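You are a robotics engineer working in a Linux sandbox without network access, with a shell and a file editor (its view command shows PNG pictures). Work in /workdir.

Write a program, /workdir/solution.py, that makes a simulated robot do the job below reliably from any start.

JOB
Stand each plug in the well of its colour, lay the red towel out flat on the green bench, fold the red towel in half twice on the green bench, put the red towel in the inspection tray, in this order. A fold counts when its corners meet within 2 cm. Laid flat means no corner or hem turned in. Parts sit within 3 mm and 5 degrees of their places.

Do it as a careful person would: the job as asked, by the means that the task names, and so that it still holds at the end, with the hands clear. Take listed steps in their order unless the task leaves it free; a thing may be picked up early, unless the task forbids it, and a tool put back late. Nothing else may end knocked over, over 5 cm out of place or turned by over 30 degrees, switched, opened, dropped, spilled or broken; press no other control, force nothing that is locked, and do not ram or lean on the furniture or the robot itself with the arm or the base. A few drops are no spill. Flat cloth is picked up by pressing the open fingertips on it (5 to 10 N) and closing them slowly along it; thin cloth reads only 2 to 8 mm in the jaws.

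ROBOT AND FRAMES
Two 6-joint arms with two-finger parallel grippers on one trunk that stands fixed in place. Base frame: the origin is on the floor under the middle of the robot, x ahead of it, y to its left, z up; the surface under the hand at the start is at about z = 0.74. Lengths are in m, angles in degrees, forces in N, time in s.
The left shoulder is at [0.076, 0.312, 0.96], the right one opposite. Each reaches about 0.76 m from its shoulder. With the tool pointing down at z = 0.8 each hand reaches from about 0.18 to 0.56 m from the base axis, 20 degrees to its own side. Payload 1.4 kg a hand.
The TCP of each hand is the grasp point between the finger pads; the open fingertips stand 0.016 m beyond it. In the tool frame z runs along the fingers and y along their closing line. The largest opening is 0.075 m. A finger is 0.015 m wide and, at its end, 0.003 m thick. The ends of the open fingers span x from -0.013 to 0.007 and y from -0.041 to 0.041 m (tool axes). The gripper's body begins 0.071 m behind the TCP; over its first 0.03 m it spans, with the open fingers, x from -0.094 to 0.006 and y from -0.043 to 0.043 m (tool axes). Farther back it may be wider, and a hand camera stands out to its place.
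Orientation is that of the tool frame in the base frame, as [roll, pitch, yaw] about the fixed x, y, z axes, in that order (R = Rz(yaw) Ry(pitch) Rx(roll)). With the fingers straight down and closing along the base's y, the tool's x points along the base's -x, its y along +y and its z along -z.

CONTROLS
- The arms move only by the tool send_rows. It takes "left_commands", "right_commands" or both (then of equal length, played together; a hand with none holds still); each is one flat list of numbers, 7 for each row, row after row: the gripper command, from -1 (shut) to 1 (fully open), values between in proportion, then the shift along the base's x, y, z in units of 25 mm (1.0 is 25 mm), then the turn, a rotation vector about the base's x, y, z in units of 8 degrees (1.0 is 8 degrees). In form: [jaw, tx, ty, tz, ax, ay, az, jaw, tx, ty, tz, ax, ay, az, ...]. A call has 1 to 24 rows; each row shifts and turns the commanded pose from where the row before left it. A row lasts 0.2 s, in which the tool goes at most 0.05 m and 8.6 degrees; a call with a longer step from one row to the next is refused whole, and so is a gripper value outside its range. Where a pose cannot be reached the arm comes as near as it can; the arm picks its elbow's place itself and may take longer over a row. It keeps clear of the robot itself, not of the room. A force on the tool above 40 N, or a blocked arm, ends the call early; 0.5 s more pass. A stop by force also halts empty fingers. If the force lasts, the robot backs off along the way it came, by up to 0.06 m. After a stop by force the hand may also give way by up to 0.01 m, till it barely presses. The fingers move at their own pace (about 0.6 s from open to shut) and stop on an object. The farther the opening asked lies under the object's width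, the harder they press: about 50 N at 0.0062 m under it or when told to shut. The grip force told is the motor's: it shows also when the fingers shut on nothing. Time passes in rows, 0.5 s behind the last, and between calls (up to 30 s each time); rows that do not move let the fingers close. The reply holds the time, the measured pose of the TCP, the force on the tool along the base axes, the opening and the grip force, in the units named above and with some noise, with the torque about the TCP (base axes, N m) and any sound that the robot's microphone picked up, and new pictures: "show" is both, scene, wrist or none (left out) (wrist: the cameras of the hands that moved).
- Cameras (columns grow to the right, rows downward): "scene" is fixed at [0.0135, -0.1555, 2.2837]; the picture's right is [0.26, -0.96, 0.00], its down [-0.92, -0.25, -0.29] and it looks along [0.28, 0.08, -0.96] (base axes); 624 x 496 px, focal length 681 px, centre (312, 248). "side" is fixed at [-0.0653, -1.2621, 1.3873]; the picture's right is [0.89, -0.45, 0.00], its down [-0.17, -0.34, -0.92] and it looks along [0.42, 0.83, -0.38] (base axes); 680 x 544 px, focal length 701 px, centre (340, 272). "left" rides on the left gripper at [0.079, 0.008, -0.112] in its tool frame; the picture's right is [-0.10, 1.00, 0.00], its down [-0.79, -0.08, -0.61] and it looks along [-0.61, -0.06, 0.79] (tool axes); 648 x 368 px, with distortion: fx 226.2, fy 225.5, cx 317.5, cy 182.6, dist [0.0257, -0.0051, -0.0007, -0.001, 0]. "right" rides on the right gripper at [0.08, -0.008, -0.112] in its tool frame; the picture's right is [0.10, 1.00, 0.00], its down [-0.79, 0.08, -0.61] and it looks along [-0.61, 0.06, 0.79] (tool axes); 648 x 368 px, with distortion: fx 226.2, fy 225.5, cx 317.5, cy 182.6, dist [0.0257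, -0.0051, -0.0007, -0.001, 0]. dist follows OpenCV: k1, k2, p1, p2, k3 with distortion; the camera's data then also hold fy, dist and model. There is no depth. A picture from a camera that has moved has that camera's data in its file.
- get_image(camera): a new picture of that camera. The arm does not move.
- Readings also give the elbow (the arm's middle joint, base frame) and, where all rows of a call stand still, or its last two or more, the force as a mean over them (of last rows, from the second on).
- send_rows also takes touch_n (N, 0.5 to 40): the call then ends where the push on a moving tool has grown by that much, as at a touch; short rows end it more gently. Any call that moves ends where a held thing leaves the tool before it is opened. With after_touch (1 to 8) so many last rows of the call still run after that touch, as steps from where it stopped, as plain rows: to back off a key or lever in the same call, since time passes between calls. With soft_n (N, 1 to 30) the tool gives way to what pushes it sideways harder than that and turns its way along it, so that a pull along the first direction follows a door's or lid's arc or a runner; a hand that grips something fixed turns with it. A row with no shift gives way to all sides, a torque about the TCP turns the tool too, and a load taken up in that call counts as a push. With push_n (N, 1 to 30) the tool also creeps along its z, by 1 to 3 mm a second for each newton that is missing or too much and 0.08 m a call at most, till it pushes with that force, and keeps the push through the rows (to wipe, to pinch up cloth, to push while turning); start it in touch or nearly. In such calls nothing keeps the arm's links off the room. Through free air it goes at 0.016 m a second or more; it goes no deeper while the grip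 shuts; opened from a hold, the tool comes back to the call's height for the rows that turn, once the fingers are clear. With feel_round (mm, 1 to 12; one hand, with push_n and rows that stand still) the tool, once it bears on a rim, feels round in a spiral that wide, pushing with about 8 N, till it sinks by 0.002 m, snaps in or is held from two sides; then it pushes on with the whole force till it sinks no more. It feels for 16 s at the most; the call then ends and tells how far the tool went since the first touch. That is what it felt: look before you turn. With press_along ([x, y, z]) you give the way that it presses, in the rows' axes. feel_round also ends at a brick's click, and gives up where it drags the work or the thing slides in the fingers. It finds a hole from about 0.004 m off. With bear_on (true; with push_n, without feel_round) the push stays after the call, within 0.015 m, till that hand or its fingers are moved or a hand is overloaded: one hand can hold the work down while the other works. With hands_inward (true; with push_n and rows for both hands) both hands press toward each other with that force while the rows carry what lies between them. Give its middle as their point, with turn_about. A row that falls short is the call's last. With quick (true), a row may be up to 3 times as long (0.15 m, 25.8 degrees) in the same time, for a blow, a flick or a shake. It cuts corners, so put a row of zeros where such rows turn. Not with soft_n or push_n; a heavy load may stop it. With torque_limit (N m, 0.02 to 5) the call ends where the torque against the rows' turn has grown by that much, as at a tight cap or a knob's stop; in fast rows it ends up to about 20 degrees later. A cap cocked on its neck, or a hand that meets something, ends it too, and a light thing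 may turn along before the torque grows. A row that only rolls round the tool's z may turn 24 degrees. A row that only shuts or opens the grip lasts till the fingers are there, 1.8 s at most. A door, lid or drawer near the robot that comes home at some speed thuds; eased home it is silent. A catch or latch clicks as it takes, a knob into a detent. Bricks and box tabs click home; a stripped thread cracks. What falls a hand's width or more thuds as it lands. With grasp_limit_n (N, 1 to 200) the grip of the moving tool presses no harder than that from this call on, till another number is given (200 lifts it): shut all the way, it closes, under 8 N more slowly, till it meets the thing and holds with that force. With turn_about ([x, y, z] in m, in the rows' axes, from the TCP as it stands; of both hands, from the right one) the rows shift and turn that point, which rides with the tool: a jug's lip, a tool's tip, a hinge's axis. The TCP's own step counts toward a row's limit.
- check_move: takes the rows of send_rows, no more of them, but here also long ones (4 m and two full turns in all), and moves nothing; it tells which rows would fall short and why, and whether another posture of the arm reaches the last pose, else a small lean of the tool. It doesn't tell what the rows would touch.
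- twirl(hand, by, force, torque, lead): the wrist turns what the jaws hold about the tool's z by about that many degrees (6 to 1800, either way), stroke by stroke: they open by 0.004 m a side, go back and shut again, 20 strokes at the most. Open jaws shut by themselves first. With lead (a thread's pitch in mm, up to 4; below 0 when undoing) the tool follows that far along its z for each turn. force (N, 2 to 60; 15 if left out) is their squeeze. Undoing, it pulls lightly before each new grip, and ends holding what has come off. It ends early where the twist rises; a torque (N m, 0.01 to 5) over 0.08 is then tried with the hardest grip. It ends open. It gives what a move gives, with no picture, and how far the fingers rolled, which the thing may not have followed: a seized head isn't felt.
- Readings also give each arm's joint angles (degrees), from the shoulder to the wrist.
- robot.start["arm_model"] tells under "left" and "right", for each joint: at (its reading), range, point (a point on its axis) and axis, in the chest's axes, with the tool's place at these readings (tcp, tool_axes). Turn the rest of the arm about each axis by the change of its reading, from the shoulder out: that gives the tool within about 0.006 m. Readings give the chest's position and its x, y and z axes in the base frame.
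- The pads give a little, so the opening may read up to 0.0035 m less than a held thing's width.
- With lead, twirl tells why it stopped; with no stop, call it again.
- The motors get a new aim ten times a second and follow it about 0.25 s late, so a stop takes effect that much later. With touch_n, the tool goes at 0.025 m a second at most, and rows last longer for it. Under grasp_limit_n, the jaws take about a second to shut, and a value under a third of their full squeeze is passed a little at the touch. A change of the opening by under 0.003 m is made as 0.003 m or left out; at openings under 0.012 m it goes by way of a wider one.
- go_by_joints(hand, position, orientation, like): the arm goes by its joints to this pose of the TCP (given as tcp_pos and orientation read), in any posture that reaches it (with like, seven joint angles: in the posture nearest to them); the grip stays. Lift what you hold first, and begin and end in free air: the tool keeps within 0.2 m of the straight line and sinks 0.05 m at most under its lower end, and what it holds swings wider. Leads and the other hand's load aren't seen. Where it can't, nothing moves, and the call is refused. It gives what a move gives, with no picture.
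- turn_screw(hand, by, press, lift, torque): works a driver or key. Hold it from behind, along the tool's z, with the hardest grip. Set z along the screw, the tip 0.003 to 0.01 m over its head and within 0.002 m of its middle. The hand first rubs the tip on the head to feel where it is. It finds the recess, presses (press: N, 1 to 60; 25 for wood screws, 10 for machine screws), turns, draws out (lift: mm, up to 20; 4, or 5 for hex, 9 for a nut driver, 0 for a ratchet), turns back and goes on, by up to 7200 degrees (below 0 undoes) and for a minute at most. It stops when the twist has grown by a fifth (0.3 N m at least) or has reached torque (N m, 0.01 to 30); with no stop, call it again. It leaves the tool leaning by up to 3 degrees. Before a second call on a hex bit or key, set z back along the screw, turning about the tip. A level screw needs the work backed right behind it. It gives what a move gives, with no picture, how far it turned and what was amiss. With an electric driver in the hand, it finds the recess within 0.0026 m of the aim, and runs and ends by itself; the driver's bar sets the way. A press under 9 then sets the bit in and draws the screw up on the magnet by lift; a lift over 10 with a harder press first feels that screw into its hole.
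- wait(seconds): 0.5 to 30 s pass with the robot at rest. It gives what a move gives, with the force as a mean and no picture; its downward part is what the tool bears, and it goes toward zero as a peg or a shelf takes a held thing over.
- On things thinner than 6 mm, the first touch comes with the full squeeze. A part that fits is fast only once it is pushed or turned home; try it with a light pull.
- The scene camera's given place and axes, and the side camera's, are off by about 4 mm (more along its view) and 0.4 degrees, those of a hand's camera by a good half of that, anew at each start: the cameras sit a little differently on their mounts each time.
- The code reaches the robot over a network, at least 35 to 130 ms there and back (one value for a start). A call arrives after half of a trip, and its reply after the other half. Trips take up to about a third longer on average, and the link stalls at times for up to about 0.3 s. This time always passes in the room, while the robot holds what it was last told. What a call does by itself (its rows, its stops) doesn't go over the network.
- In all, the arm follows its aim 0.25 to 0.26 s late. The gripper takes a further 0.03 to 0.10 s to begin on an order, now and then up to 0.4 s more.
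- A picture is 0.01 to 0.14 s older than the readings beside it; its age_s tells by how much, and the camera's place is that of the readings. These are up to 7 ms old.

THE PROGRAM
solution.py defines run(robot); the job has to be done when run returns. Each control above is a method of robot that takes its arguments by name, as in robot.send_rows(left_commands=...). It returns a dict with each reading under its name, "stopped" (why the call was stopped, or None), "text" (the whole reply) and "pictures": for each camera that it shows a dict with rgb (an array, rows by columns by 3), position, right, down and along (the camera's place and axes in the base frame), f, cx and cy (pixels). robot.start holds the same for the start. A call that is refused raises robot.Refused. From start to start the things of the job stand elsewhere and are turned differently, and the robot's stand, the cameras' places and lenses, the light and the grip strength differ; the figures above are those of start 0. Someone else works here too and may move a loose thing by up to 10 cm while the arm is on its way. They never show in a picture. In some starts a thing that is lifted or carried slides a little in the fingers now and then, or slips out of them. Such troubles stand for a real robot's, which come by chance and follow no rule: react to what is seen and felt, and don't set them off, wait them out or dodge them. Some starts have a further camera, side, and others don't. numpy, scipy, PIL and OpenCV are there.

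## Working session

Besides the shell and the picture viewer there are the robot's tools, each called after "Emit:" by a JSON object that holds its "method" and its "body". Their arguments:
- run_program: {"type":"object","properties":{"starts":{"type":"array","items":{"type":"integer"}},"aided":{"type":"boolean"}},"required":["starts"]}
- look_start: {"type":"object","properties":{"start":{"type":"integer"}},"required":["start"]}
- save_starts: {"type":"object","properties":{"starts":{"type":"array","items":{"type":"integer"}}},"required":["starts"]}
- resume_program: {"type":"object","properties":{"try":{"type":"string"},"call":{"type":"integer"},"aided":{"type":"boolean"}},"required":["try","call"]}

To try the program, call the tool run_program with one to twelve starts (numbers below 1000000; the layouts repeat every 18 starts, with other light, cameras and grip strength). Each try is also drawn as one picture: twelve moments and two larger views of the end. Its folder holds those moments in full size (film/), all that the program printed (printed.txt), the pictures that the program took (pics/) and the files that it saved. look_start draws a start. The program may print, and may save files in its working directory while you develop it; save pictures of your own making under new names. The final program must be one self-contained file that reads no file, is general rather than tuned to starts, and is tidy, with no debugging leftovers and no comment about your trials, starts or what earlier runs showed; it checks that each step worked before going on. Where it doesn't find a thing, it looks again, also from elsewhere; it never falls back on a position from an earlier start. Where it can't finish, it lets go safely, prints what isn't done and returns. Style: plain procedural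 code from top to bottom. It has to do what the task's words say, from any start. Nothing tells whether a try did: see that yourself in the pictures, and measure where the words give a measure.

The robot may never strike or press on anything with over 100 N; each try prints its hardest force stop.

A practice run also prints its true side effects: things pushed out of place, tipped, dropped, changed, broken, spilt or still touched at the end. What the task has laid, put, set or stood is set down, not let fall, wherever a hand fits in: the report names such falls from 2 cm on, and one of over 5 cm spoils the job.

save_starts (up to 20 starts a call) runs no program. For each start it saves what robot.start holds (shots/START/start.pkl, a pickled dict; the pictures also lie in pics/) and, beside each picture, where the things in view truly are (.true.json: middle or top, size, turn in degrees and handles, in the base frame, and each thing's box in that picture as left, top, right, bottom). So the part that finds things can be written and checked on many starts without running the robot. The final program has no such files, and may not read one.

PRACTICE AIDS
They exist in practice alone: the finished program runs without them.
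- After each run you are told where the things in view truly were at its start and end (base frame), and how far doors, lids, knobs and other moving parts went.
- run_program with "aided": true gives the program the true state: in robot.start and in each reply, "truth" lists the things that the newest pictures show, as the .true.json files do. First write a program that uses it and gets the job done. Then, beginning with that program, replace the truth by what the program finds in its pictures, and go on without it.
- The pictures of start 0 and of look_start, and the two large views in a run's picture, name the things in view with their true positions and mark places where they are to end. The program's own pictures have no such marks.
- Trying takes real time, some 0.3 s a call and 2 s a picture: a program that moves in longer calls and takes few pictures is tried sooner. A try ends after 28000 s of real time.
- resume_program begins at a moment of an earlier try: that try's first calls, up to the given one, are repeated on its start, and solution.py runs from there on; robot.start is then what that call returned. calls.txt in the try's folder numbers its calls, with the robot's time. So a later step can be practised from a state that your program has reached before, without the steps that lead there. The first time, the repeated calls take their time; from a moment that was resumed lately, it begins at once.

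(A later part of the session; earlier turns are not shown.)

```bash
cd /workdir; cat src/75_slide.py src/76_fold.py
```

```text
# ---------------------------------------------------------------- sliding the towel along the bench

def approach(job, towel, poses, opening):
    """Bring hands above these poses and look. Returns the poses less the arms' drift; None if the towel has moved."""
    middle, found = np.mean([place for place, _ in poses.values()], 0), {}
    for hand, (place, axes) in poses.items():
        job.arms[hand].opening = opening
        apart = unit(place - middle) * max(0.11 - length(place - middle), 0)
        travel(job, hand, place + apart + 0.06 * EZ, axes, beside=bool(found), rest=1)
        view = hand_view(job, hand)
        if not shows_towel(view, towel):
            return None
        found[hand] = place - at_height(drift(job, hand, view), 0.0), axes
    return found


def on_floor(place, axes, floor=0.0):
    """This pose, raised or lowered until the lowest part of the sliding fingertips is at the floor's height."""
    lowest = min(axes[2] @ [x, side * SLIDE_OPENING / 2, TIP] for x in (-0.010, 0.006) for side in (-1, 1))
    return at_height(place, floor - lowest), axes


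def plan_slide(job, points, anchor, stops):
    """Plan for hands to press on points of the towel and slide it, so that an anchor on it goes through stops;
    each is a place and the turn since the start. None if that cannot be done."""
    stops = np.array([np.r_[place[:2], turn] for place, turn in [(anchor, 0.0)] + stops])
    steps = np.vstack([stops[:1]] + [np.linspace(a, b, 2 + int(abs(b[2] - a[2]) / 0.25))[1:] for a, b in zip(stops, stops[1:])])
    choices = {hand: [] for hand in points}
    for hand, yaw in itertools.product(points, np.radians([0, 30, -30, 60, -60, 90, -90])):
        keys = [(at_height(step, 0.004) + rotation(EZ * step[2]) @ at_height(points[hand] - anchor, 0.0), tool_axes(yaw + step[2]))
                for step in steps]
        poses = list(itertools.takewhile(bool, (eased(job, hand, *key) for key in keys)))
        leans = np.arccos(np.minimum([-axes[2, 2] for _, axes in poses], 1))
        if len(poses) == len(keys) and leans.max() < 0.9:
            choices[hand].append(Record(cost=abs(yaw) + 3 * leans.mean() + 3 * np.ptp(leans), keys=keys, start=poses[0]))
    for ways in sorted(itertools.product(*choices.values()), key=lambda ways: sum(way.cost for way in ways))[:8]:
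        starts = {hand: way.start for hand, way in zip(points, ways)}
        paths = tip_paths(job, {hand: way.keys for hand, way in zip(points, ways)}, starts)
        if paths:
            return Record(cost=sum(way.cost for way in ways), starts=starts, paths=paths)
    return None


def slide(job, towel, plan):
    """Carry out a plan to slide the towel. True if that was done."""
    poses = plan and approach(job, towel, {hand: on_floor(*start) for hand, start in plan.starts.items()}, SLIDE_OPENING)
    if not poses:
        return False
    press(job, poses, LIGHT_PUSH)
    floors = {hand: pose(job, hand)[0][2] - poses[hand][0][2] for hand in poses}
    note("slide", plan.cost, floors)  #DEV
    done = move(job, {hand: [on_floor(*step, floors[hand]) for step in plan.paths[hand]] for hand in poses},
                speed=0.06, push_n=LIGHT_PUSH, press_along=[0, 0, -1])
    [state(job, hand, "slid") for hand in poses]  #DEV
    for hand in poses:
        go_vertically(job, hand, 0.06)
    return done


def towel_home(job):
    """Where the middle of the towel lies best while it is flat."""
    return lay_lane(job, TOWEL_SIDE)[1] + 0.16 * EX


def plan_comb(job, towel, hands, over, then):
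    """Plan to push the towel's near side over the edge of the bench, where whatever is turned in falls open, and to
    draw it back. The stops that follow are for the middle of the far side, with turns from square to the bench."""
    near, _, far, _ = sides_of(towel)
    lane, square = lay_lane(job, TOWEL_SIDE)[1], -heading(near.inward)
    middle = near.tip + (lane[0] + BENCH_HALF[0] + over) * near.inward
    aside = np.cross(EZ, near.inward) * (near.span / 2 - 0.06) * (len(hands) - 1)
    depth = rotation(EZ * square) @ (far.tip - near.tip)
    y = np.clip(near.tip[1], lane[1] - 0.04, lane[1] + 0.04)
    pushed = np.array([-BENCH_HALF[0] - over, y, 0.0]) + depth
    stops = [(pushed + (over + 0.03) * EX, 0.0), (pushed, 0.0), (pushed + (over + 0.04) * EX, 0.0)] + then
    return plan_slide(job, {hand: middle + side * aside for hand, side in zip(hands, (1, -1))}, far.tip,
                      [(place, square + turn) for place, turn in stops])


def is_spread(towel):
    """Whether the towel lies open but for a strip or a corner."""
    return towel.area > 0.7 * TOWEL_SIDE ** 2 and fills_rectangle(towel)


def plan_hem_lay(job, towel):
    plans = [(hem, plan_hem(job, towel, hem)) for hem in hems(towel)[:4] if hem.cost < 6]
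    return min(((2 * hem.cost + 0.3 * plan.cost, plan) for hem, plan in plans if plan), key=lambda pair: pair[0], default=(0, None))[1]


def flatten(job):
    """Lay the towel out and comb its near hem, until it is seen to lie flat."""
    combed, hem_lays = False, 0
    for _ in range(24):
        towel = find_towel(job)
        checkpoint(job, "s%d" % DEV.calls)  #DEV
        if combed and has_shape(towel, 0):
            return
        try:
            if is_spread(towel) and not combed:
                near, _, far, _ = sides_of(towel)
                over = np.clip(TOWEL_SIDE + 0.015 - length(far.tip - near.tip), 0.05, 0.075)
                plan = plan_comb(job, towel, HANDS, over, [(towel_home(job) + TOWEL_SIDE / 2 * EX, 0.0)])
                note("COMB", over, plan and plan.cost)  #DEV
                combed = slide(job, towel, plan) or plan is None
                continue
            combed = False
            plan = plan_hem_lay(job, towel) if hem_lays < 3 and towel.area > 0.55 * TOWEL_SIDE ** 2 else None
            hem_lays = hem_lays + 1 if plan else 0
            note("BY HEM" if plan else "DRAG")  #DEV
            if plan:
                take_and_lay(job, plan)
            else:
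                lay_by_ends(job, towel)
        except (Slipped, Trouble) as trouble:
            print("Starting again with the towel:", trouble)
            note("SLIPPED", repr(trouble))  #DEV
        let_go(job)
    raise Trouble("the towel would not lie flat")


# ---------------------------------------------------------------- folding the towel and putting it away

PLEATS = (Record(opening=0.030, inset=0.014, shift=0.002, least=CLOTH_LEAST),
          Record(opening=0.060, inset=0.020, shift=0.004, least=CLOTH_LEAST))


def pleat_holds(job, around, hand, point, closing, opening):
    """Ways to pinch up a pleat across a line through a point, with all leans that will do."""
    spot = Record(point=point, closing=heading(closing), opening=opening, cost=0.0)
    return [hold for lean in (0, 12, 22, 30, 38, 46, 54, -15, -30) for hold in pinch_holds(job, around, hand, [spot], [lean])]


def hold_pose(hold):
    return ground_place(hold.point, hold.axes), hold.axes


def carry_keys(holds, way, stops, span=0.0):
    """Keys that lift a pleat to the first stop's height, turn it square to a way, and lead its middle through the stops."""
    turned = rotation(EZ * wrapped(2 * (heading(way) - holds[0].closing)) / 2)
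    middle = np.mean([hold.point for hold in holds], 0)
    return {hold.hand: [(at_height(hold.point, 0.04), hold.axes), (at_height(hold.point, stops[0][2]), hold.axes)]
            + [(stop + turned @ unit(hold.point - middle) * span / 2, turned @ hold.axes) for stop in stops] for hold in holds}


def best_carry(job, choices, way, stops):
    """The best plan to lead a pleat through stops, from choices of holds for one hand or for both; or None."""
    plans = []
    for holds in choices:
        keys = carry_keys(holds, way, stops, length(holds[0].point - holds[-1].point))
        strain = sum(ramp(reach(job, hand, point - TIP * axes[:, 2], axes), 6, -30) for hand in keys for point, axes in keys[hand][1::2])
        balls = [arm_balls(job, hold.hand, motor_joints(job, hold.hand, *hold_pose(hold)), hold.opening) for hold in holds]
        gap = arm_gap(*balls) if len(balls) == 2 else 1.0
        if gap > 0.012:
            plans.append(Record(cost=sum(hold.cost for hold in holds) + 6 * strain + 8 * ramp(gap, 0.04, 0.012),
                                holds=holds, way=way, stops=stops, keys=keys))
    return next((plan for plan in sorted(plans, key=lambda plan: plan.cost)[:40]
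                 if tip_paths(job, plan.keys, {hold.hand: hold_pose(hold) for hold in plan.holds})), None)


def take_pleats(job, towel, holds, creep=np.zeros(3)):
    """Pinch up the pleats of these holds; a hand that misses tries again. True if each hand has its pleat."""
    poses = approach(job, towel, {hold.hand: hold_pose(hold) for hold in holds}, holds[0].opening)
    for _ in range(3 if poses else 0):
        empty = {hand: poses[hand] for hand in poses if not is_holding(job, hand)}
        set_jaws(job, list(empty), holds[0].opening)
        if pinch(job, empty, LIGHT_PUSH + 1, creep):
            for hold in holds:
                hold.point = tip(job, hold.hand)
            return True
    return False


def carry(job, plan, wipe):
    """Lift the pleats that the hands hold, lead them through a plan's stops and let go. The opened fingers wipe on
    along the way, which lays the pleat down."""
    hands = [hold.hand for hold in plan.holds]
    lead(job, {hand: keys[:2] for hand, keys in carry_keys(plan.holds, plan.way, plan.stops).items()}, speed=0.08, rest=1)
    keys = carry_keys(plan.holds, plan.way, plan.stops, draw_taut(job) if len(hands) == 2 else 0.0)
    lead(job, {hand: keys[hand][2:3] for hand in hands}, speed=0.08, rest=5)
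    side_shot(job, True); towel_truth(job, "hanging")  #DEV
    lead(job, {hand: keys[hand][3:] for hand in hands}, speed=0.08, rest=1)
    side_shot(job, True); towel_truth(job, "laid")  #DEV
    set_jaws(job, hands, 0.02, rows=2)
    ends = {hand: pose(job, hand) for hand in hands}
    move(job, {hand: [(place + wipe * plan.way + rise * EZ, axes) for rise in (0.0, 0.07)] for hand, (place, axes) in ends.items()}, speed=0.06)


def fold_sides(towel, folds):
    """The two sides whose middles the next fold joins, the left one first."""
    sides = sides_of(towel)
    first = 1 if folds == 0 or sides[1].span + sides[3].span > sides[0].span + sides[2].span else 0
    return sorted(sides[first::2], key=lambda side: side.inward[1])


def plan_fold(job, towel, folds):
    """Both hands lift the towel by the line of the fold, so that it hangs in half, and lay it down away from the robot."""
    around, pleat, sides = surroundings(job), PLEATS[folds], fold_sides(towel, folds)
    ahead = unit(np.cross(sides[0].tip - sides[1].tip, EZ))
    choices = itertools.product(*(pleat_holds(job, around, hand, side.tip + pleat.inset * side.inward - pleat.shift * ahead, ahead, pleat.opening)
                                  for hand, side in zip(HANDS, sides)))
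    start, depth = lay_lane(job, TOWEL_SIDE)[1], (TOWEL_SIDE - pleat.opening) / 2
    stops = ((0.0, depth + 0.035), (0.0, depth + 0.012), (0.05, depth - 0.012), (0.17, 0.04), (0.21, 0.02), (0.21, 0.012))
    return best_carry(job, choices, EX, [at_height(start + gone * EX, height) for gone, height in stops])


def plan_turn(job, towel):
    """Plan to comb the hems of the half towel, and to turn it so that its long sides lie to the left and the right."""
    plans = []
    for turn in np.radians([90, -90, 75, -75, 60, -60]):
        middle = towel_home(job) - 0.015 * EX
        plan = plan_comb(job, towel, HANDS, 0.04, [(middle + TOWEL_SIDE / 4 * direction(angle), angle) for angle in np.linspace(0, turn, 7)])
        if plan:
            plans.append((plan.cost - 6 * abs(turn), plan))
    return min(plans, key=lambda pair: pair[0], default=(0, None))[1]


def plan_entry(job, towel):
    """Plan to comb the hems of the folded towel, and to bring it beside the tray with its last fold toward that."""
    way = rotation(EZ * job.rack[2]) @ -EY
    entry = in_rack(job.rack, [TRAY_AHEAD, TRAY_HALF + 0.07, 0.0])
    middle = towel_home(job) - 0.05 * EX
    turned = [(middle + TOWEL_SIDE / 4 * direction(angle), angle) for angle in np.linspace(0, heading(way), 4)]
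    return plan_comb(job, towel, ["right"], 0.04, turned + [(entry - 0.02 * way, heading(way))])


def plan_tray(job, towel):
    """One hand takes the folded edge that faces the tray, and draws the towel in over the rim."""
    around, side = surroundings(job), sides_of(towel)[1]
    way, depth = rotation(EZ * job.rack[2]) @ -EY, 2 * (towel.middle - side.tip) @ side.inward
    end = in_rack(job.rack, [TRAY_AHEAD, 0.0, 0.0]) + (depth / 2 - 0.030) * way
    stops = [at_height(end - back * way, z) for back, z in ((0.22, 0.07), (0.10, 0.07), (0.03, 0.045), (0.0, 0.028), (0.0, 0.018))]
    choices = [[hold] for hand in HANDS for hold in pleat_holds(job, around, hand, side.tip + 0.008 * side.inward, side.inward, 0.044)]
    return best_carry(job, choices, way, stops)


def is_in_tray(job, towel):
    local = (towel.outline - in_rack(job.rack, [TRAY_AHEAD, 0.0, 0.0])) @ rotation(EZ * job.rack[2])
    return np.abs(local).max() < TRAY_HALF + 0.004


def fold(job, towel, folds):
    plan = plan_fold(job, towel, folds)
    note("FOLD", folds, plan and (plan.cost, [(h.point, round(np.degrees(wrapped(h.yaw))), round(np.degrees(np.arccos(min(1, -h.axes[2, 2]))))) for h in plan.holds]))  #DEV
    if plan is None:
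        raise Trouble("the towel cannot be folded where it lies")
    if not take_pleats(job, towel, plan.holds):
        return False
    carry(job, plan, 0.025)
    return True


def draw_into_tray(job, towel):
    plan = plan_tray(job, towel)
    if plan is None:
        raise Trouble("the towel cannot be drawn into the tray from where it lies")
    if not take_pleats(job, towel, plan.holds, 0.5 * sides_of(towel)[1].inward):
        return False
    carry(job, plan, 0.008)
    return True


def fold_and_put_away(job, first=0):
    """From flat, go through the steps for as long as the towel keeps the shape that it should have. True if it ends in the tray."""
    steps = [(0, lambda towel: fold(job, towel, 0)),
             (1, lambda towel: slide(job, towel, plan_turn(job, towel))),
             (1, lambda towel: fold(job, towel, 1)),
             (2, lambda towel: slide(job, towel, plan_entry(job, towel))),
             (2, lambda towel: draw_into_tray(job, towel))]
    for index, (folds, step) in list(enumerate(steps))[first:]:
        for _ in range(3):
            towel = find_towel(job)
            checkpoint(job, "f%d" % index)  #DEV
            if not has_shape(towel, folds) and not DEV.force:
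                return False
            done = step(towel)
            let_go(job)
            if done:
                break
        else:
            return False
    towel = find_towel(job)
    checkpoint(job, "end")  #DEV
    return has_shape(towel, 2) and is_in_tray(job, towel)
```

```bash
cd /workdir; cat src/00_head.py src/10_geometry.py src/20_arm.py src/30_views.py
```

```text
"""Stand six plugs in their wells, then flatten a towel, fold it twice and lay it in the tray.

All places are kept in the bench frame: origin in the middle of the bench top, x away from
the robot, y to its left, z up. Lengths are in m.
"""
import itertools
from types import SimpleNamespace as Record

import cv2
import numpy as np
from scipy import ndimage
from scipy.optimize import least_squares

EX, EY, EZ = np.eye(3)
HANDS = ("left", "right")

# The things of the job.
BENCH_Z = 0.74
BENCH_HALF = np.array([0.3497, 0.4593])
BENCH_BEVEL = 0.0012
RACK_TOP = 0.024
RACK_HALF = np.array([0.0385, 0.1203])
WELLS_MIDDLE = np.array([0.0078, 0.0019, 0.0])
WELL_PITCH = 0.040
WELL_FLOOR = 0.008
TRAY_FLOOR = 0.004
TRAY_AHEAD = 0.161
TRAY_HALF = 0.119
COLOURS = ("white", "yellow", "orange", "green", "blue", "black")
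FOOT_RADIUS = {colour: 0.009 + 0.0015 * i for i, colour in enumerate(COLOURS)}
FOOT_TOP = 0.020
PLUG_TOP = 0.056
PLUG_ROW = ([-0.012, -0.112, 0.0], [0.012, 0.112, WELL_FLOOR + PLUG_TOP])
HANDLE_RADIUS = 0.0072
LYING_HEIGHT = 0.0095
LYING_TILT = dict(zip(COLOURS, np.radians([93, 96, 97, 100, 100, 94])))
TOWEL_SIDE = 0.352

# The robot.
ARM_BASE = {"left": np.array([0.06, 0.3, 0.96]), "right": np.array([0.06, -0.3, 0.96])}
SHOULDER_OUT, UPPER_ARM, FOREARM, WRIST = 0.02, 0.264, 0.2523, 0.074
FOREARM_BEND = np.radians(13.76)
TCP_FROM_WRIST = np.array([0.044, 0.0, 0.1665])
JOINT_RANGE = np.radians([[-148, 148], [-88, 118], [22, 175], [-88, 88], [-88, 88], [-118, 118]])
SLAB = ([-0.10, -0.43, 0.797], [0.16, 0.43, 0.86])
POST = ([-0.14, -0.05, 0.0], [-0.02, 0.05, 2.0])
FULL_OPEN = 0.075
TIP = 0.016

# Handling the plugs.
GRIP_HEIGHT = 0.045
PLUG_OPENING = 0.030
CARRY_RISE = 0.09
RELAY_COST = 3.0
HOLDS = list(itertools.product(HANDS, (0, 12, 24, 36, 46, 54, 60, -15, -30, -42, -48)))
TOUCH = 12.0

# Handling the towel.
CLOTH_LEAST = 0.0007
LONGEST_HANG = 0.47
LIGHT_PUSH = 4.0
SLIDE_OPENING = 0.070

# The map of the bench: x down the rows, y along the columns.
CELL = 0.002
MAP_HALF = BENCH_HALF + 0.10


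class Trouble(Exception):
    """A step of the job could not be done."""


class Slipped(Exception):
    """A hand has lost what it held."""


# ---------------------------------------------------------------- geometry

def unit(v):
    v = np.asarray(v, float)
    return v / np.maximum(np.linalg.norm(v, axis=-1, keepdims=True), 1e-12)


def length(v):
    return np.linalg.norm(v, axis=-1)


def rotation(vector):
    return cv2.Rodrigues(np.asarray(vector, float))[0]


def rotation_vector(matrix):
    return cv2.Rodrigues(np.ascontiguousarray(matrix))[0].ravel()


def at_height(xy, z):
    xy = np.asarray(xy, float)[..., :2]
    return np.concatenate([xy, np.full(xy.shape[:-1] + (1,), z)], -1)


def heading(v):
    return np.arctan2(v[1], v[0])


def direction(angle):
    return np.array([np.cos(angle), np.sin(angle), 0.0])


def tool_axes(yaw, lean=0.0, toward=None):
    """Fingers down with the camera behind them as seen along yaw, then leant so that
    the fingers point toward a heading (by default toward yaw)."""
    toward = yaw if toward is None else toward
    return rotation(np.cross(direction(toward), EZ) * lean) @ rotation(EZ * yaw) @ np.diag([-1.0, 1.0, -1.0])


def project(view, points):
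    local = (np.asarray(points, float) - view.place) @ view.axes
    x, y = np.moveaxis(local[..., :2] / np.maximum(local[..., 2:], 1e-4), -1, 0)
    k1, k2, p1, p2, k3 = view.dist
    r2 = np.minimum(x * x + y * y, 4.0)
    gain = 1 + k1 * r2 + k2 * r2 ** 2 + k3 * r2 ** 3
    bent = [x * gain + 2 * p1 * x * y + p2 * (r2 + 2 * x * x), y * gain + p1 * (r2 + 2 * y * y) + 2 * p2 * x * y]
    return np.stack(bent, -1) * view.focal + view.centre


def rays(view, pixels):
    pixels = np.asarray(pixels, float)
    lens = np.array([[view.focal[0], 0, view.centre[0]], [0, view.focal[1], view.centre[1]], [0, 0, 1]])
    flat = cv2.undistortPoints(pixels.reshape(-1, 1, 2), lens, view.dist).reshape(pixels.shape)
    return unit(at_height(flat, 1.0) @ view.axes.T)


def on_plane(view, pixels, z=0.0):
    ray = rays(view, pixels)
    return view.place + ray * ((z - view.place[2]) / np.minimum(ray[..., 2:], -1e-3))


def in_picture(view, pixels, border=1):
    height, width = view.rgb.shape[:2]
    return np.all((pixels >= border) & (pixels <= np.array([width, height]) - 1 - border), -1)


def sample(image, pixels):
    """Values of an image between its pixels."""
    pixels = np.asarray(pixels, np.float32)
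    flat = pixels.reshape(-1, 2)
    flat = np.vstack([flat, np.zeros((-len(flat) % 256, 2), np.float32)]).reshape(-1, 256, 2)
    values = cv2.remap(image.astype(np.float32, copy=False), flat, None, cv2.INTER_LINEAR,
                       borderMode=cv2.BORDER_REPLICATE)
    return values.reshape((-1,) + image.shape[2:])[:pixels.size // 2].reshape(pixels.shape[:-1] + image.shape[2:])


def shape_mask(view, corners):
    """The pixels that a convex shape covers."""
    points = np.vstack([np.linspace(a, b, 12) for a, b in itertools.combinations(corners, 2)])
    points = points[unit(points - view.place) @ view.axes[:, 2] > 0.45]
    mask = np.zeros(view.light.shape, np.uint8)
    if len(points) > 2:
        cv2.fillConvexPoly(mask, cv2.convexHull(np.round(project(view, points)).astype(np.int32)), 1)
    return mask > 0


def nudged(view, change):
    """The view with its camera shifted by change[:3] and turned by change[3:]."""
    return Record(**{**vars(view), "place": view.place + change[:3], "axes": rotation(change[3:]) @ view.axes})


def map_points(z=0.0):
    x, y = (np.arange(-half, half, CELL) + CELL / 2 for half in MAP_HALF)
    return at_height(np.stack(np.meshgrid(x, y, indexing="ij"), -1), z)


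def map_place(cells):
    return (np.asarray(cells, float) + 0.5) * CELL - MAP_HALF


def map_value(chart, points):
    cells = (np.asarray(points, float)[..., :2] + MAP_HALF) / CELL - 0.5
    return sample(chart, cells[..., ::-1])


def top_view(view, image, z=0.0):
    """An image of this view, laid out on the map at height z; zero where the view ends."""
    pixels = project(view, map_points(z)).astype(np.float32)
    return cv2.remap(image.astype(np.float32), pixels, None, cv2.INTER_LINEAR)


def blobs(mask):
    """The connected parts of a mask, largest first."""
    count, labels, stats, _ = cv2.connectedComponentsWithStats(mask.astype(np.uint8))
    order = 1 + np.argsort(-stats[1:, cv2.CC_STAT_AREA])
    return [labels == i for i in order[:12]]


def disc(radius):
    return cv2.getStructuringElement(cv2.MORPH_ELLIPSE, (2 * radius + 1, 2 * radius + 1))


def grown(mask, radius):
    return cv2.dilate(mask.astype(np.uint8), disc(radius)) > 0


def shrunk(mask, radius):
    return cv2.erode(mask.astype(np.uint8), disc(radius)) > 0


def bounding_rectangle(points):
    """Middle, short and long side, and the heading of the short side."""
    middle, (a, b), angle = cv2.minAreaRect(np.asarray(points, np.float32)[:, :2] * 1000)
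    return np.array(middle) / 1000, min(a, b) / 1000, max(a, b) / 1000, np.radians(angle + (0 if a < b else 90))


# ---------------------------------------------------------------- the arm and its errors

def chain(hand, q):
    """TCP, tool axes, and the places of shoulder, elbow and the two wrist joints, in the base frame."""
    axes = rotation(EZ * q[0])
    shoulder = ARM_BASE[hand] + SHOULDER_OUT * axes[:, 0]
    along = lambda angle: np.sin(angle) * axes[:, 0] + np.cos(angle) * EZ
    elbow = shoulder + UPPER_ARM * along(q[1])
    wrist = elbow + FOREARM * along(q[1] + q[2] - FOREARM_BEND)
    cuff = wrist + WRIST * along(q[1] + q[2] + q[3])
    tool = axes @ rotation(EY * (q[1] + q[2] + q[3])) @ rotation(EX * q[4]) @ rotation(EZ * q[5])
    return cuff + tool @ TCP_FROM_WRIST, tool, np.array([shoulder, elbow, wrist, cuff])


def joints_for(hand, place, axes):
    """Joint angles for a pose in the base frame; the elbow's is far out of range if the pose is too far."""
    cuff = place - axes @ TCP_FROM_WRIST - ARM_BASE[hand]
    turn = heading(cuff)
    local = rotation(-EZ * turn) @ axes
    pitch = np.arctan2(local[0, 2], local[2, 2]) % (2 * np.pi)
    out = length(cuff[:2]) - SHOULDER_OUT - WRIST * np.sin(pitch)
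    up = cuff[2] - WRIST * np.cos(pitch)
    cosine = (out ** 2 + up ** 2 - UPPER_ARM ** 2 - FOREARM ** 2) / (2 * UPPER_ARM * FOREARM)
    bend = np.arccos(np.clip(cosine, -1, 1)) - 3 * max(cosine - 1, 0)
    lift = np.arctan2(out, up) - np.arctan2(FOREARM * np.sin(bend), UPPER_ARM + FOREARM * np.cos(bend))
    return np.array([turn, lift, bend + FOREARM_BEND, pitch - lift - bend - FOREARM_BEND,
                     -np.arcsin(np.clip(local[1, 2], -1, 1)), np.arctan2(local[1, 0], local[1, 1])])


def read_pose(reply, hand):
    roll, pitch, yaw = np.radians(reply[hand + "_orientation"])
    return np.array(reply[hand + "_tcp_pos"]), rotation(EZ * yaw) @ rotation(EY * pitch) @ rotation(EX * roll)


def read_joints(job, hand):
    return joints_for(hand, *read_pose(job.reply, hand))


def joint_errors(q, errors):
    """Offsets of the six joints, with the sag of the three that carry the arm."""
    hand_load = 0.2 * np.sin(q[1] + q[2] + q[3])
    elbow_load = 0.8 * np.sin(q[1] + q[2] - FOREARM_BEND) + hand_load
    loads = np.array([1.2 * np.sin(q[1]) + elbow_load, elbow_load, hand_load])
    return errors[:6] + np.r_[0, errors[6:9] * loads, 0, 0]


def true_pose(job, hand, q, errors=None):
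    """Where the tool really is on the bench when the motors read q."""
    errors = job.arms[hand].errors if errors is None else errors
    place, axes, _ = chain(hand, q + joint_errors(q, errors))
    tilt = rotation([*errors[18:20], 0.0])
    return (ARM_BASE[hand] + errors[9:12] + tilt @ (place - ARM_BASE[hand]) - job.origin) @ job.frame, job.frame.T @ tilt @ axes


def motor_joints(job, hand, place, axes):
    """What the motors must read for the tool to be really at this pose."""
    errors = job.arms[hand].errors
    tilt = rotation([*errors[18:20], 0.0])
    from_base = job.frame @ place + job.origin - errors[9:12] - ARM_BASE[hand]
    q = joints_for(hand, ARM_BASE[hand] + from_base @ tilt, tilt.T @ job.frame @ axes)
    return q - joint_errors(q - joint_errors(q, errors), errors)


def pose(job, hand):
    return true_pose(job, hand, read_joints(job, hand))


def slack(q):
    """Degrees left to the nearest end of a joint's range."""
    return np.degrees(np.minimum(q - JOINT_RANGE[:, 0], JOINT_RANGE[:, 1] - q).min())


def reach(job, hand, place, axes):
    return slack(motor_joints(job, hand, np.asarray(place, float), axes))


def arm_base(job, hand):
    return (ARM_BASE[hand] - job.origin) @ job.frame


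def camera_pose(job, hand, q, errors):
    """Place and axes of a hand's camera."""
    place, axes = true_pose(job, hand, q, errors)
    arm = job.arms[hand]
    return place + axes @ (arm.mount_place + errors[12:15]), axes @ rotation(errors[15:18]) @ arm.mount_axes


def new_arm(start, hand):
    """The errors of an arm: 6 joint offsets, 3 sags, the shift of its base, shift and turn of its camera, 2 base tilts."""
    place, axes = read_pose(start, hand)
    view = raw_view(start["pictures"][hand])
    usual_errors = np.r_[np.radians([0, 0.25, -0.1, 0, 0, 0, 0.33, 0.6, 0.5]), 0.002, 0, -0.0037, 0, 0, -0.002, 0, 0, 0, 0, -0.015]
    spread = np.r_[np.radians([0.7, 0.7, 0.7, 3.2, 2.0, 2.0, 0.3, 0.6, 0.5]), [0.006] * 3, [0.002] * 3, [0.005] * 3, 0.004, 0.006]
    # The readings are about right at the fingertips, so a joint's offset comes with a shift that offsets it.
    link = np.eye(len(spread))
    usual = np.radians([0, 25, 95, 55, 0, 0])
    for i in range(6):
        link[9:12, i] = (chain(hand, usual)[0] - chain(hand, usual + 1e-4 * np.eye(6)[i])[0]) / 1e-4
    return Record(errors=usual_errors, doubt=link @ np.diag(spread ** 2) @ link.T, opening=start[hand + "_grip_width"],
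                  least_width=-1.0, mount_place=axes.T @ (view.place - place), mount_axes=axes.T @ view.axes)


# ---------------------------------------------------------------- pictures and the fixed things in them

def raw_view(picture):
    rgb = np.asarray(picture["rgb"], np.float32)
    return Record(rgb=rgb, place=np.array(picture["position"], float),
                  axes=np.stack([picture["right"], picture["down"], picture["along"]], 1).astype(float),
                  focal=np.array([picture["f"], picture.get("fy", picture["f"])]),
                  centre=np.array([picture["cx"], picture["cy"]]),
                  dist=np.array(picture.get("dist", np.zeros(5)), float))


def add_colours(view):
    """Take the colour cast out by the greys in the picture, and add maps of the colours that matter."""
    some = view.rgb[::4, ::4].reshape(-1, 3)
    some = some[(some.min(1) > 25) & (some.max(1) < 245)]
    shares = some / some.mean(1, keepdims=True)
    cast = np.ones(3)
    for width in (0.14, 0.09, 0.06):
        grey = length(shares - cast) < width
        cast = np.median(shares[grey], 0) if grey.sum() > 50 else cast
    view.rgb = (view.rgb / cast).astype(np.float32)
    view.soft = cv2.GaussianBlur(view.rgb, (0, 0), 0.7)
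    red, green, blue = np.moveaxis(view.soft, -1, 0)
    view.light = (red + green + blue) / 3
    total = 3 * view.light + 30
    view.bench = np.clip(np.minimum(green - red, 1.6 * (green - blue)) / total / 0.09, -0.3, 1.2)
    view.wood = np.clip(np.minimum(red - blue, 1.6 * (green - blue)) / total / 0.13, -0.3, 1.2)
    view.red = (red - green - np.abs(green - blue)) / total / 0.25
    view.shades = handle_shades(view)
    return view


def rectangle_edges(half, count):
    """Points on the sides of a rectangle about the origin, and the way inward at each."""
    points, inward = [], []
    for axis, sign in itertools.product((0, 1), (-1, 1)):
        n = max(4, int(count * half[1 - axis] / half.sum() / 2))
        side = np.zeros((n, 3))
        side[:, axis] = sign * half[axis]
        side[:, 1 - axis] = np.linspace(-0.94, 0.94, n) * half[1 - axis]
        points.append(side)
        inward.append(np.tile(-sign * np.eye(3)[axis], (n, 1)))
    return np.vstack(points), np.vstack(inward)


def bench_edges():
    points, inward = rectangle_edges(BENCH_HALF, 260)
    return Record(points=points - BENCH_BEVEL * EZ, inward=inward, colour="bench")


def in_rack(rack, points):
    """From the frame of the wooden rack of wells (its middle and heading) to the bench frame."""
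    return np.asarray(points, float) @ rotation(EZ * rack[2]).T + [rack[0], rack[1], 0.0]


def well_place(rack, colour):
    return in_rack(rack, WELLS_MIDDLE + (2.5 - COLOURS.index(colour)) * WELL_PITCH * EY)


def tray_height(job, points, margin=0.0):
    """How high the tray stands at these places, with its rim and its rack made wider by a margin."""
    local = ((at_height(points, 0.0) - at_height(job.rack, 0.0)) @ rotation(EZ * job.rack[2]))[..., :2]
    from_floor = np.abs(local - [TRAY_AHEAD, 0]).max(-1)
    high = (from_floor < TRAY_HALF + 0.008 + margin) | np.all(np.abs(local) < RACK_HALF + 0.008 + margin, -1)
    return np.where(from_floor < TRAY_HALF - margin, TRAY_FLOOR, high * RACK_TOP)


def rack_edges(rack):
    points, inward = rectangle_edges(RACK_HALF, 90)
    return Record(points=in_rack(rack, points + RACK_TOP * EZ), inward=inward @ rotation(EZ * rack[2]).T, colour="wood")


def well_edges(rack, colours):
    ring = np.array([direction(angle) for angle in np.arange(16) * np.pi / 8])
    points = [well_place(rack, c) + ring * (FOOT_RADIUS[c] + 0.0003) + (RACK_TOP - 0.0015) * EZ for c in colours]
    return Record(points=np.reshape(points, (-1, 3)), inward=np.tile(ring, (len(colours), 1)), colour="well")


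def edge_pixels(view, edges):
    """Which of the edge points are in view, their pixels, and the way inward in the picture."""
    pixels = project(view, edges.points)
    seen = in_picture(view, pixels, 3) & (unit(edges.points - view.place) @ view.axes[:, 2] > 0.45)
    along = project(view, edges.points + 0.001 * np.cross(edges.inward, EZ)) - pixels
    across = unit(along[:, ::-1] * [-1, 1])
    across *= np.sign(np.sum(across * (project(view, edges.points + 0.001 * edges.inward) - pixels), 1))[:, None]
    return np.flatnonzero(seen), pixels[seen], across[seen]


def find_edges(view, edges, span):
    """Search across each edge, span pixels either way. Returns the indices, pixels and normals of the finds."""
    index, pixels, across = edge_pixels(view, edges)
    if len(index) == 0:
        return index, pixels, across
    steps = np.arange(-span - 2, span + 2.1, 0.5)
    lines = pixels[:, None] + steps[None, :, None] * across[:, None]
    if edges.colour == "well":
        light = sample(view.light, lines)
        rise = (light[:, 8:] - light[:, :-8]) / (light[:, 8:] + 10) * (sample(view.wood, lines)[:, 8:] > 0.5) * 1.5
    else:
        colour = sample(getattr(view, edges.colour), lines)
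        rise = colour[:, 8:] - np.maximum(colour[:, :-8], 0)
    usable = in_picture(view, lines) & (sample(view.hidden, lines) < 0.5)
    rise = rise * (usable[:, 8:] & usable[:, :-8])
    best = np.argmax(rise - 0.1 * np.abs(steps[4:-4]) / max(span, 4), 1)
    rows = np.arange(len(best))
    found = rise[rows, best] > 0.4
    near = best[:, None] + np.arange(9)
    slope = length(np.gradient(sample(view.soft, lines), axis=1))[rows[:, None], near]
    weight = np.maximum(slope - 0.5 * slope.max(1, keepdims=True), 0) + 1e-9
    offset = (weight * steps[near]).sum(1) / weight.sum(1)
    return index[found], (pixels + offset[:, None] * across)[found], across[found]


def fit_edges(view_of, edges_of, doubt, spans, start=None):
    """Fit parameters (expected to be zero within the covariance doubt) so that model edges meet those in a picture.
    Returns them, their new covariance, and how many points agree."""
    values = np.zeros(len(doubt)) if start is None else start
    whiten = np.linalg.cholesky(np.linalg.inv(doubt)).T
    for span in spans:
        finds = [find_edges(view_of(values), edges, span) if span < 6 or edges.colour != "well" else None
                 for edges in edges_of(values)]
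        scale = max(0.6, span / 7)

        def misses(trial):
            view = view_of(trial)
            return np.concatenate([np.sum((project(view, edges.points[find[0]]) - find[1]) * find[2], 1)
                                   for edges, find in zip(edges_of(trial), finds) if find is not None])

        for _ in range(5):
            miss = misses(values)
            slopes = np.stack([(misses(values + 1e-5 * step) - miss) / 1e-5 for step in np.eye(len(values))], 1)
            weight = 1 / (1 + (miss / scale) ** 2) / (2 * scale)
            system = np.vstack([slopes * weight[:, None], whiten])
            values = values - np.linalg.lstsq(system, np.r_[miss * weight, whiten @ values], rcond=None)[0]
    return values, np.linalg.inv(system.T @ system), int(np.sum(np.abs(misses(values)) < 1.0))


def find_bench(job):
    """Set the bench frame from the scene camera, and correct that camera by the bench's known shape."""
    view = add_colours(raw_view(job.robot.get_image(camera="scene")["pictures"]["scene"]))
    view.hidden = np.zeros_like(view.light)
    parts = blobs(grown(shrunk(view.bench > 0.5, 1), 1))
    if not parts:
        return False
    green = sum(part for part in parts if part.sum() > 0.02 * parts[0].sum()) > 0
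    middle, short, long, yaw = bounding_rectangle(on_plane(view, np.argwhere(green)[:, ::-1], BENCH_Z))
    if max(abs(short - 2 * BENCH_HALF[0]), abs(long - 2 * BENCH_HALF[1])) > 0.08:
        return False
    yaw += np.pi * (direction(yaw)[:2] @ middle < 0)

    def from_bench(change):
        origin, frame = at_height(middle + change[:2], BENCH_Z), rotation(EZ * (yaw + change[2]))
        moved = nudged(view, change[3:])
        moved.place, moved.axes = (moved.place - origin) @ frame, frame.T @ moved.axes
        return moved

    doubt = np.diag(np.array([0.03, 0.03, 0.05, 0.004, 0.004, 0.012, 0.006, 0.006, 0.006]) ** 2)
    change, _, agreeing = fit_edges(from_bench, lambda _: [bench_edges()], doubt, (16, 8, 4, 2.5))
    job.origin, job.frame = at_height(middle + change[:2], BENCH_Z), rotation(EZ * (yaw + change[2]))
    job.scene = from_bench(change)
    return agreeing > 90


def scene_view(job, reply=None):
    picture = (reply or job.robot.get_image(camera="scene"))["pictures"]["scene"]
    view = add_colours(raw_view(picture))
    view.place, view.axes = job.scene.place, job.scene.axes
    view.hidden = (arm_mask(job, view, "left") | arm_mask(job, view, "right") | stand_mask(job, view)).astype(np.float32)
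    dev_view(job, "scene", view, picture)  #DEV
    return view


def rack_likeness(view, rack):
    """How well the view shows wood on the rack, neither wood nor bench in the tray, and bench round the two."""
    def mean(image, points):
        pixels = project(view, in_rack(rack, points))
        seen = sample(view.hidden, pixels) < 0.5
        return np.sum(np.clip(sample(image, pixels), 0, 1) * seen) / max(seen.sum(), 1)

    grid = np.stack(np.meshgrid(*[np.linspace(-0.9, 0.9, 12)] * 2), -1).reshape(-1, 2)
    ring = rectangle_edges(np.array([0.19, 0.145]), 60)[0] + (TRAY_AHEAD - RACK_HALF[0]) * EX
    return (mean(view.wood, at_height(grid * RACK_HALF, RACK_TOP)) + mean(view.bench, ring)
            - mean(np.maximum(view.wood, view.bench), at_height(grid * TRAY_HALF + [TRAY_AHEAD, 0], TRAY_FLOOR)))


def find_rack(view):
    """Middle and heading of the wooden rack of wells, which lies across the near end of the tray; or None.
    A part of it may be hidden."""
    wood = top_view(view, view.wood, RACK_TOP) > 0.55
    wood &= np.all(np.abs(map_points()[..., :2]) < BENCH_HALF, -1)
    guesses = []
    for part in blobs(shrunk(grown(wood, 2), 2))[:4]:
        middle, *sides, yaw = bounding_rectangle(map_place(np.argwhere(part)))
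        for quarter, flush in itertools.product(range(4), itertools.product((-1, 0, 1), repeat=2)):
            spare, turn = RACK_HALF - np.roll(sides, quarter) / 2, yaw + quarter * np.pi / 2
            if spare.min() > -0.012 and part.sum() * CELL ** 2 > 0.004:
                guesses.append(np.r_[middle + rotation(EZ * turn)[:2, :2] @ (flush * spare), turn])
    if not guesses:
        return None
    guess = max(guesses, key=lambda rack: rack_likeness(view, rack))
    change, _, agreeing = fit_edges(lambda _: view, lambda change: [rack_edges(guess + change)],
                                    np.diag([0.01, 0.01, 0.08]) ** 2, (5, 3, 2))
    return guess + change if agreeing > 28 and rack_likeness(view, guess + change) > 0.65 else None
```

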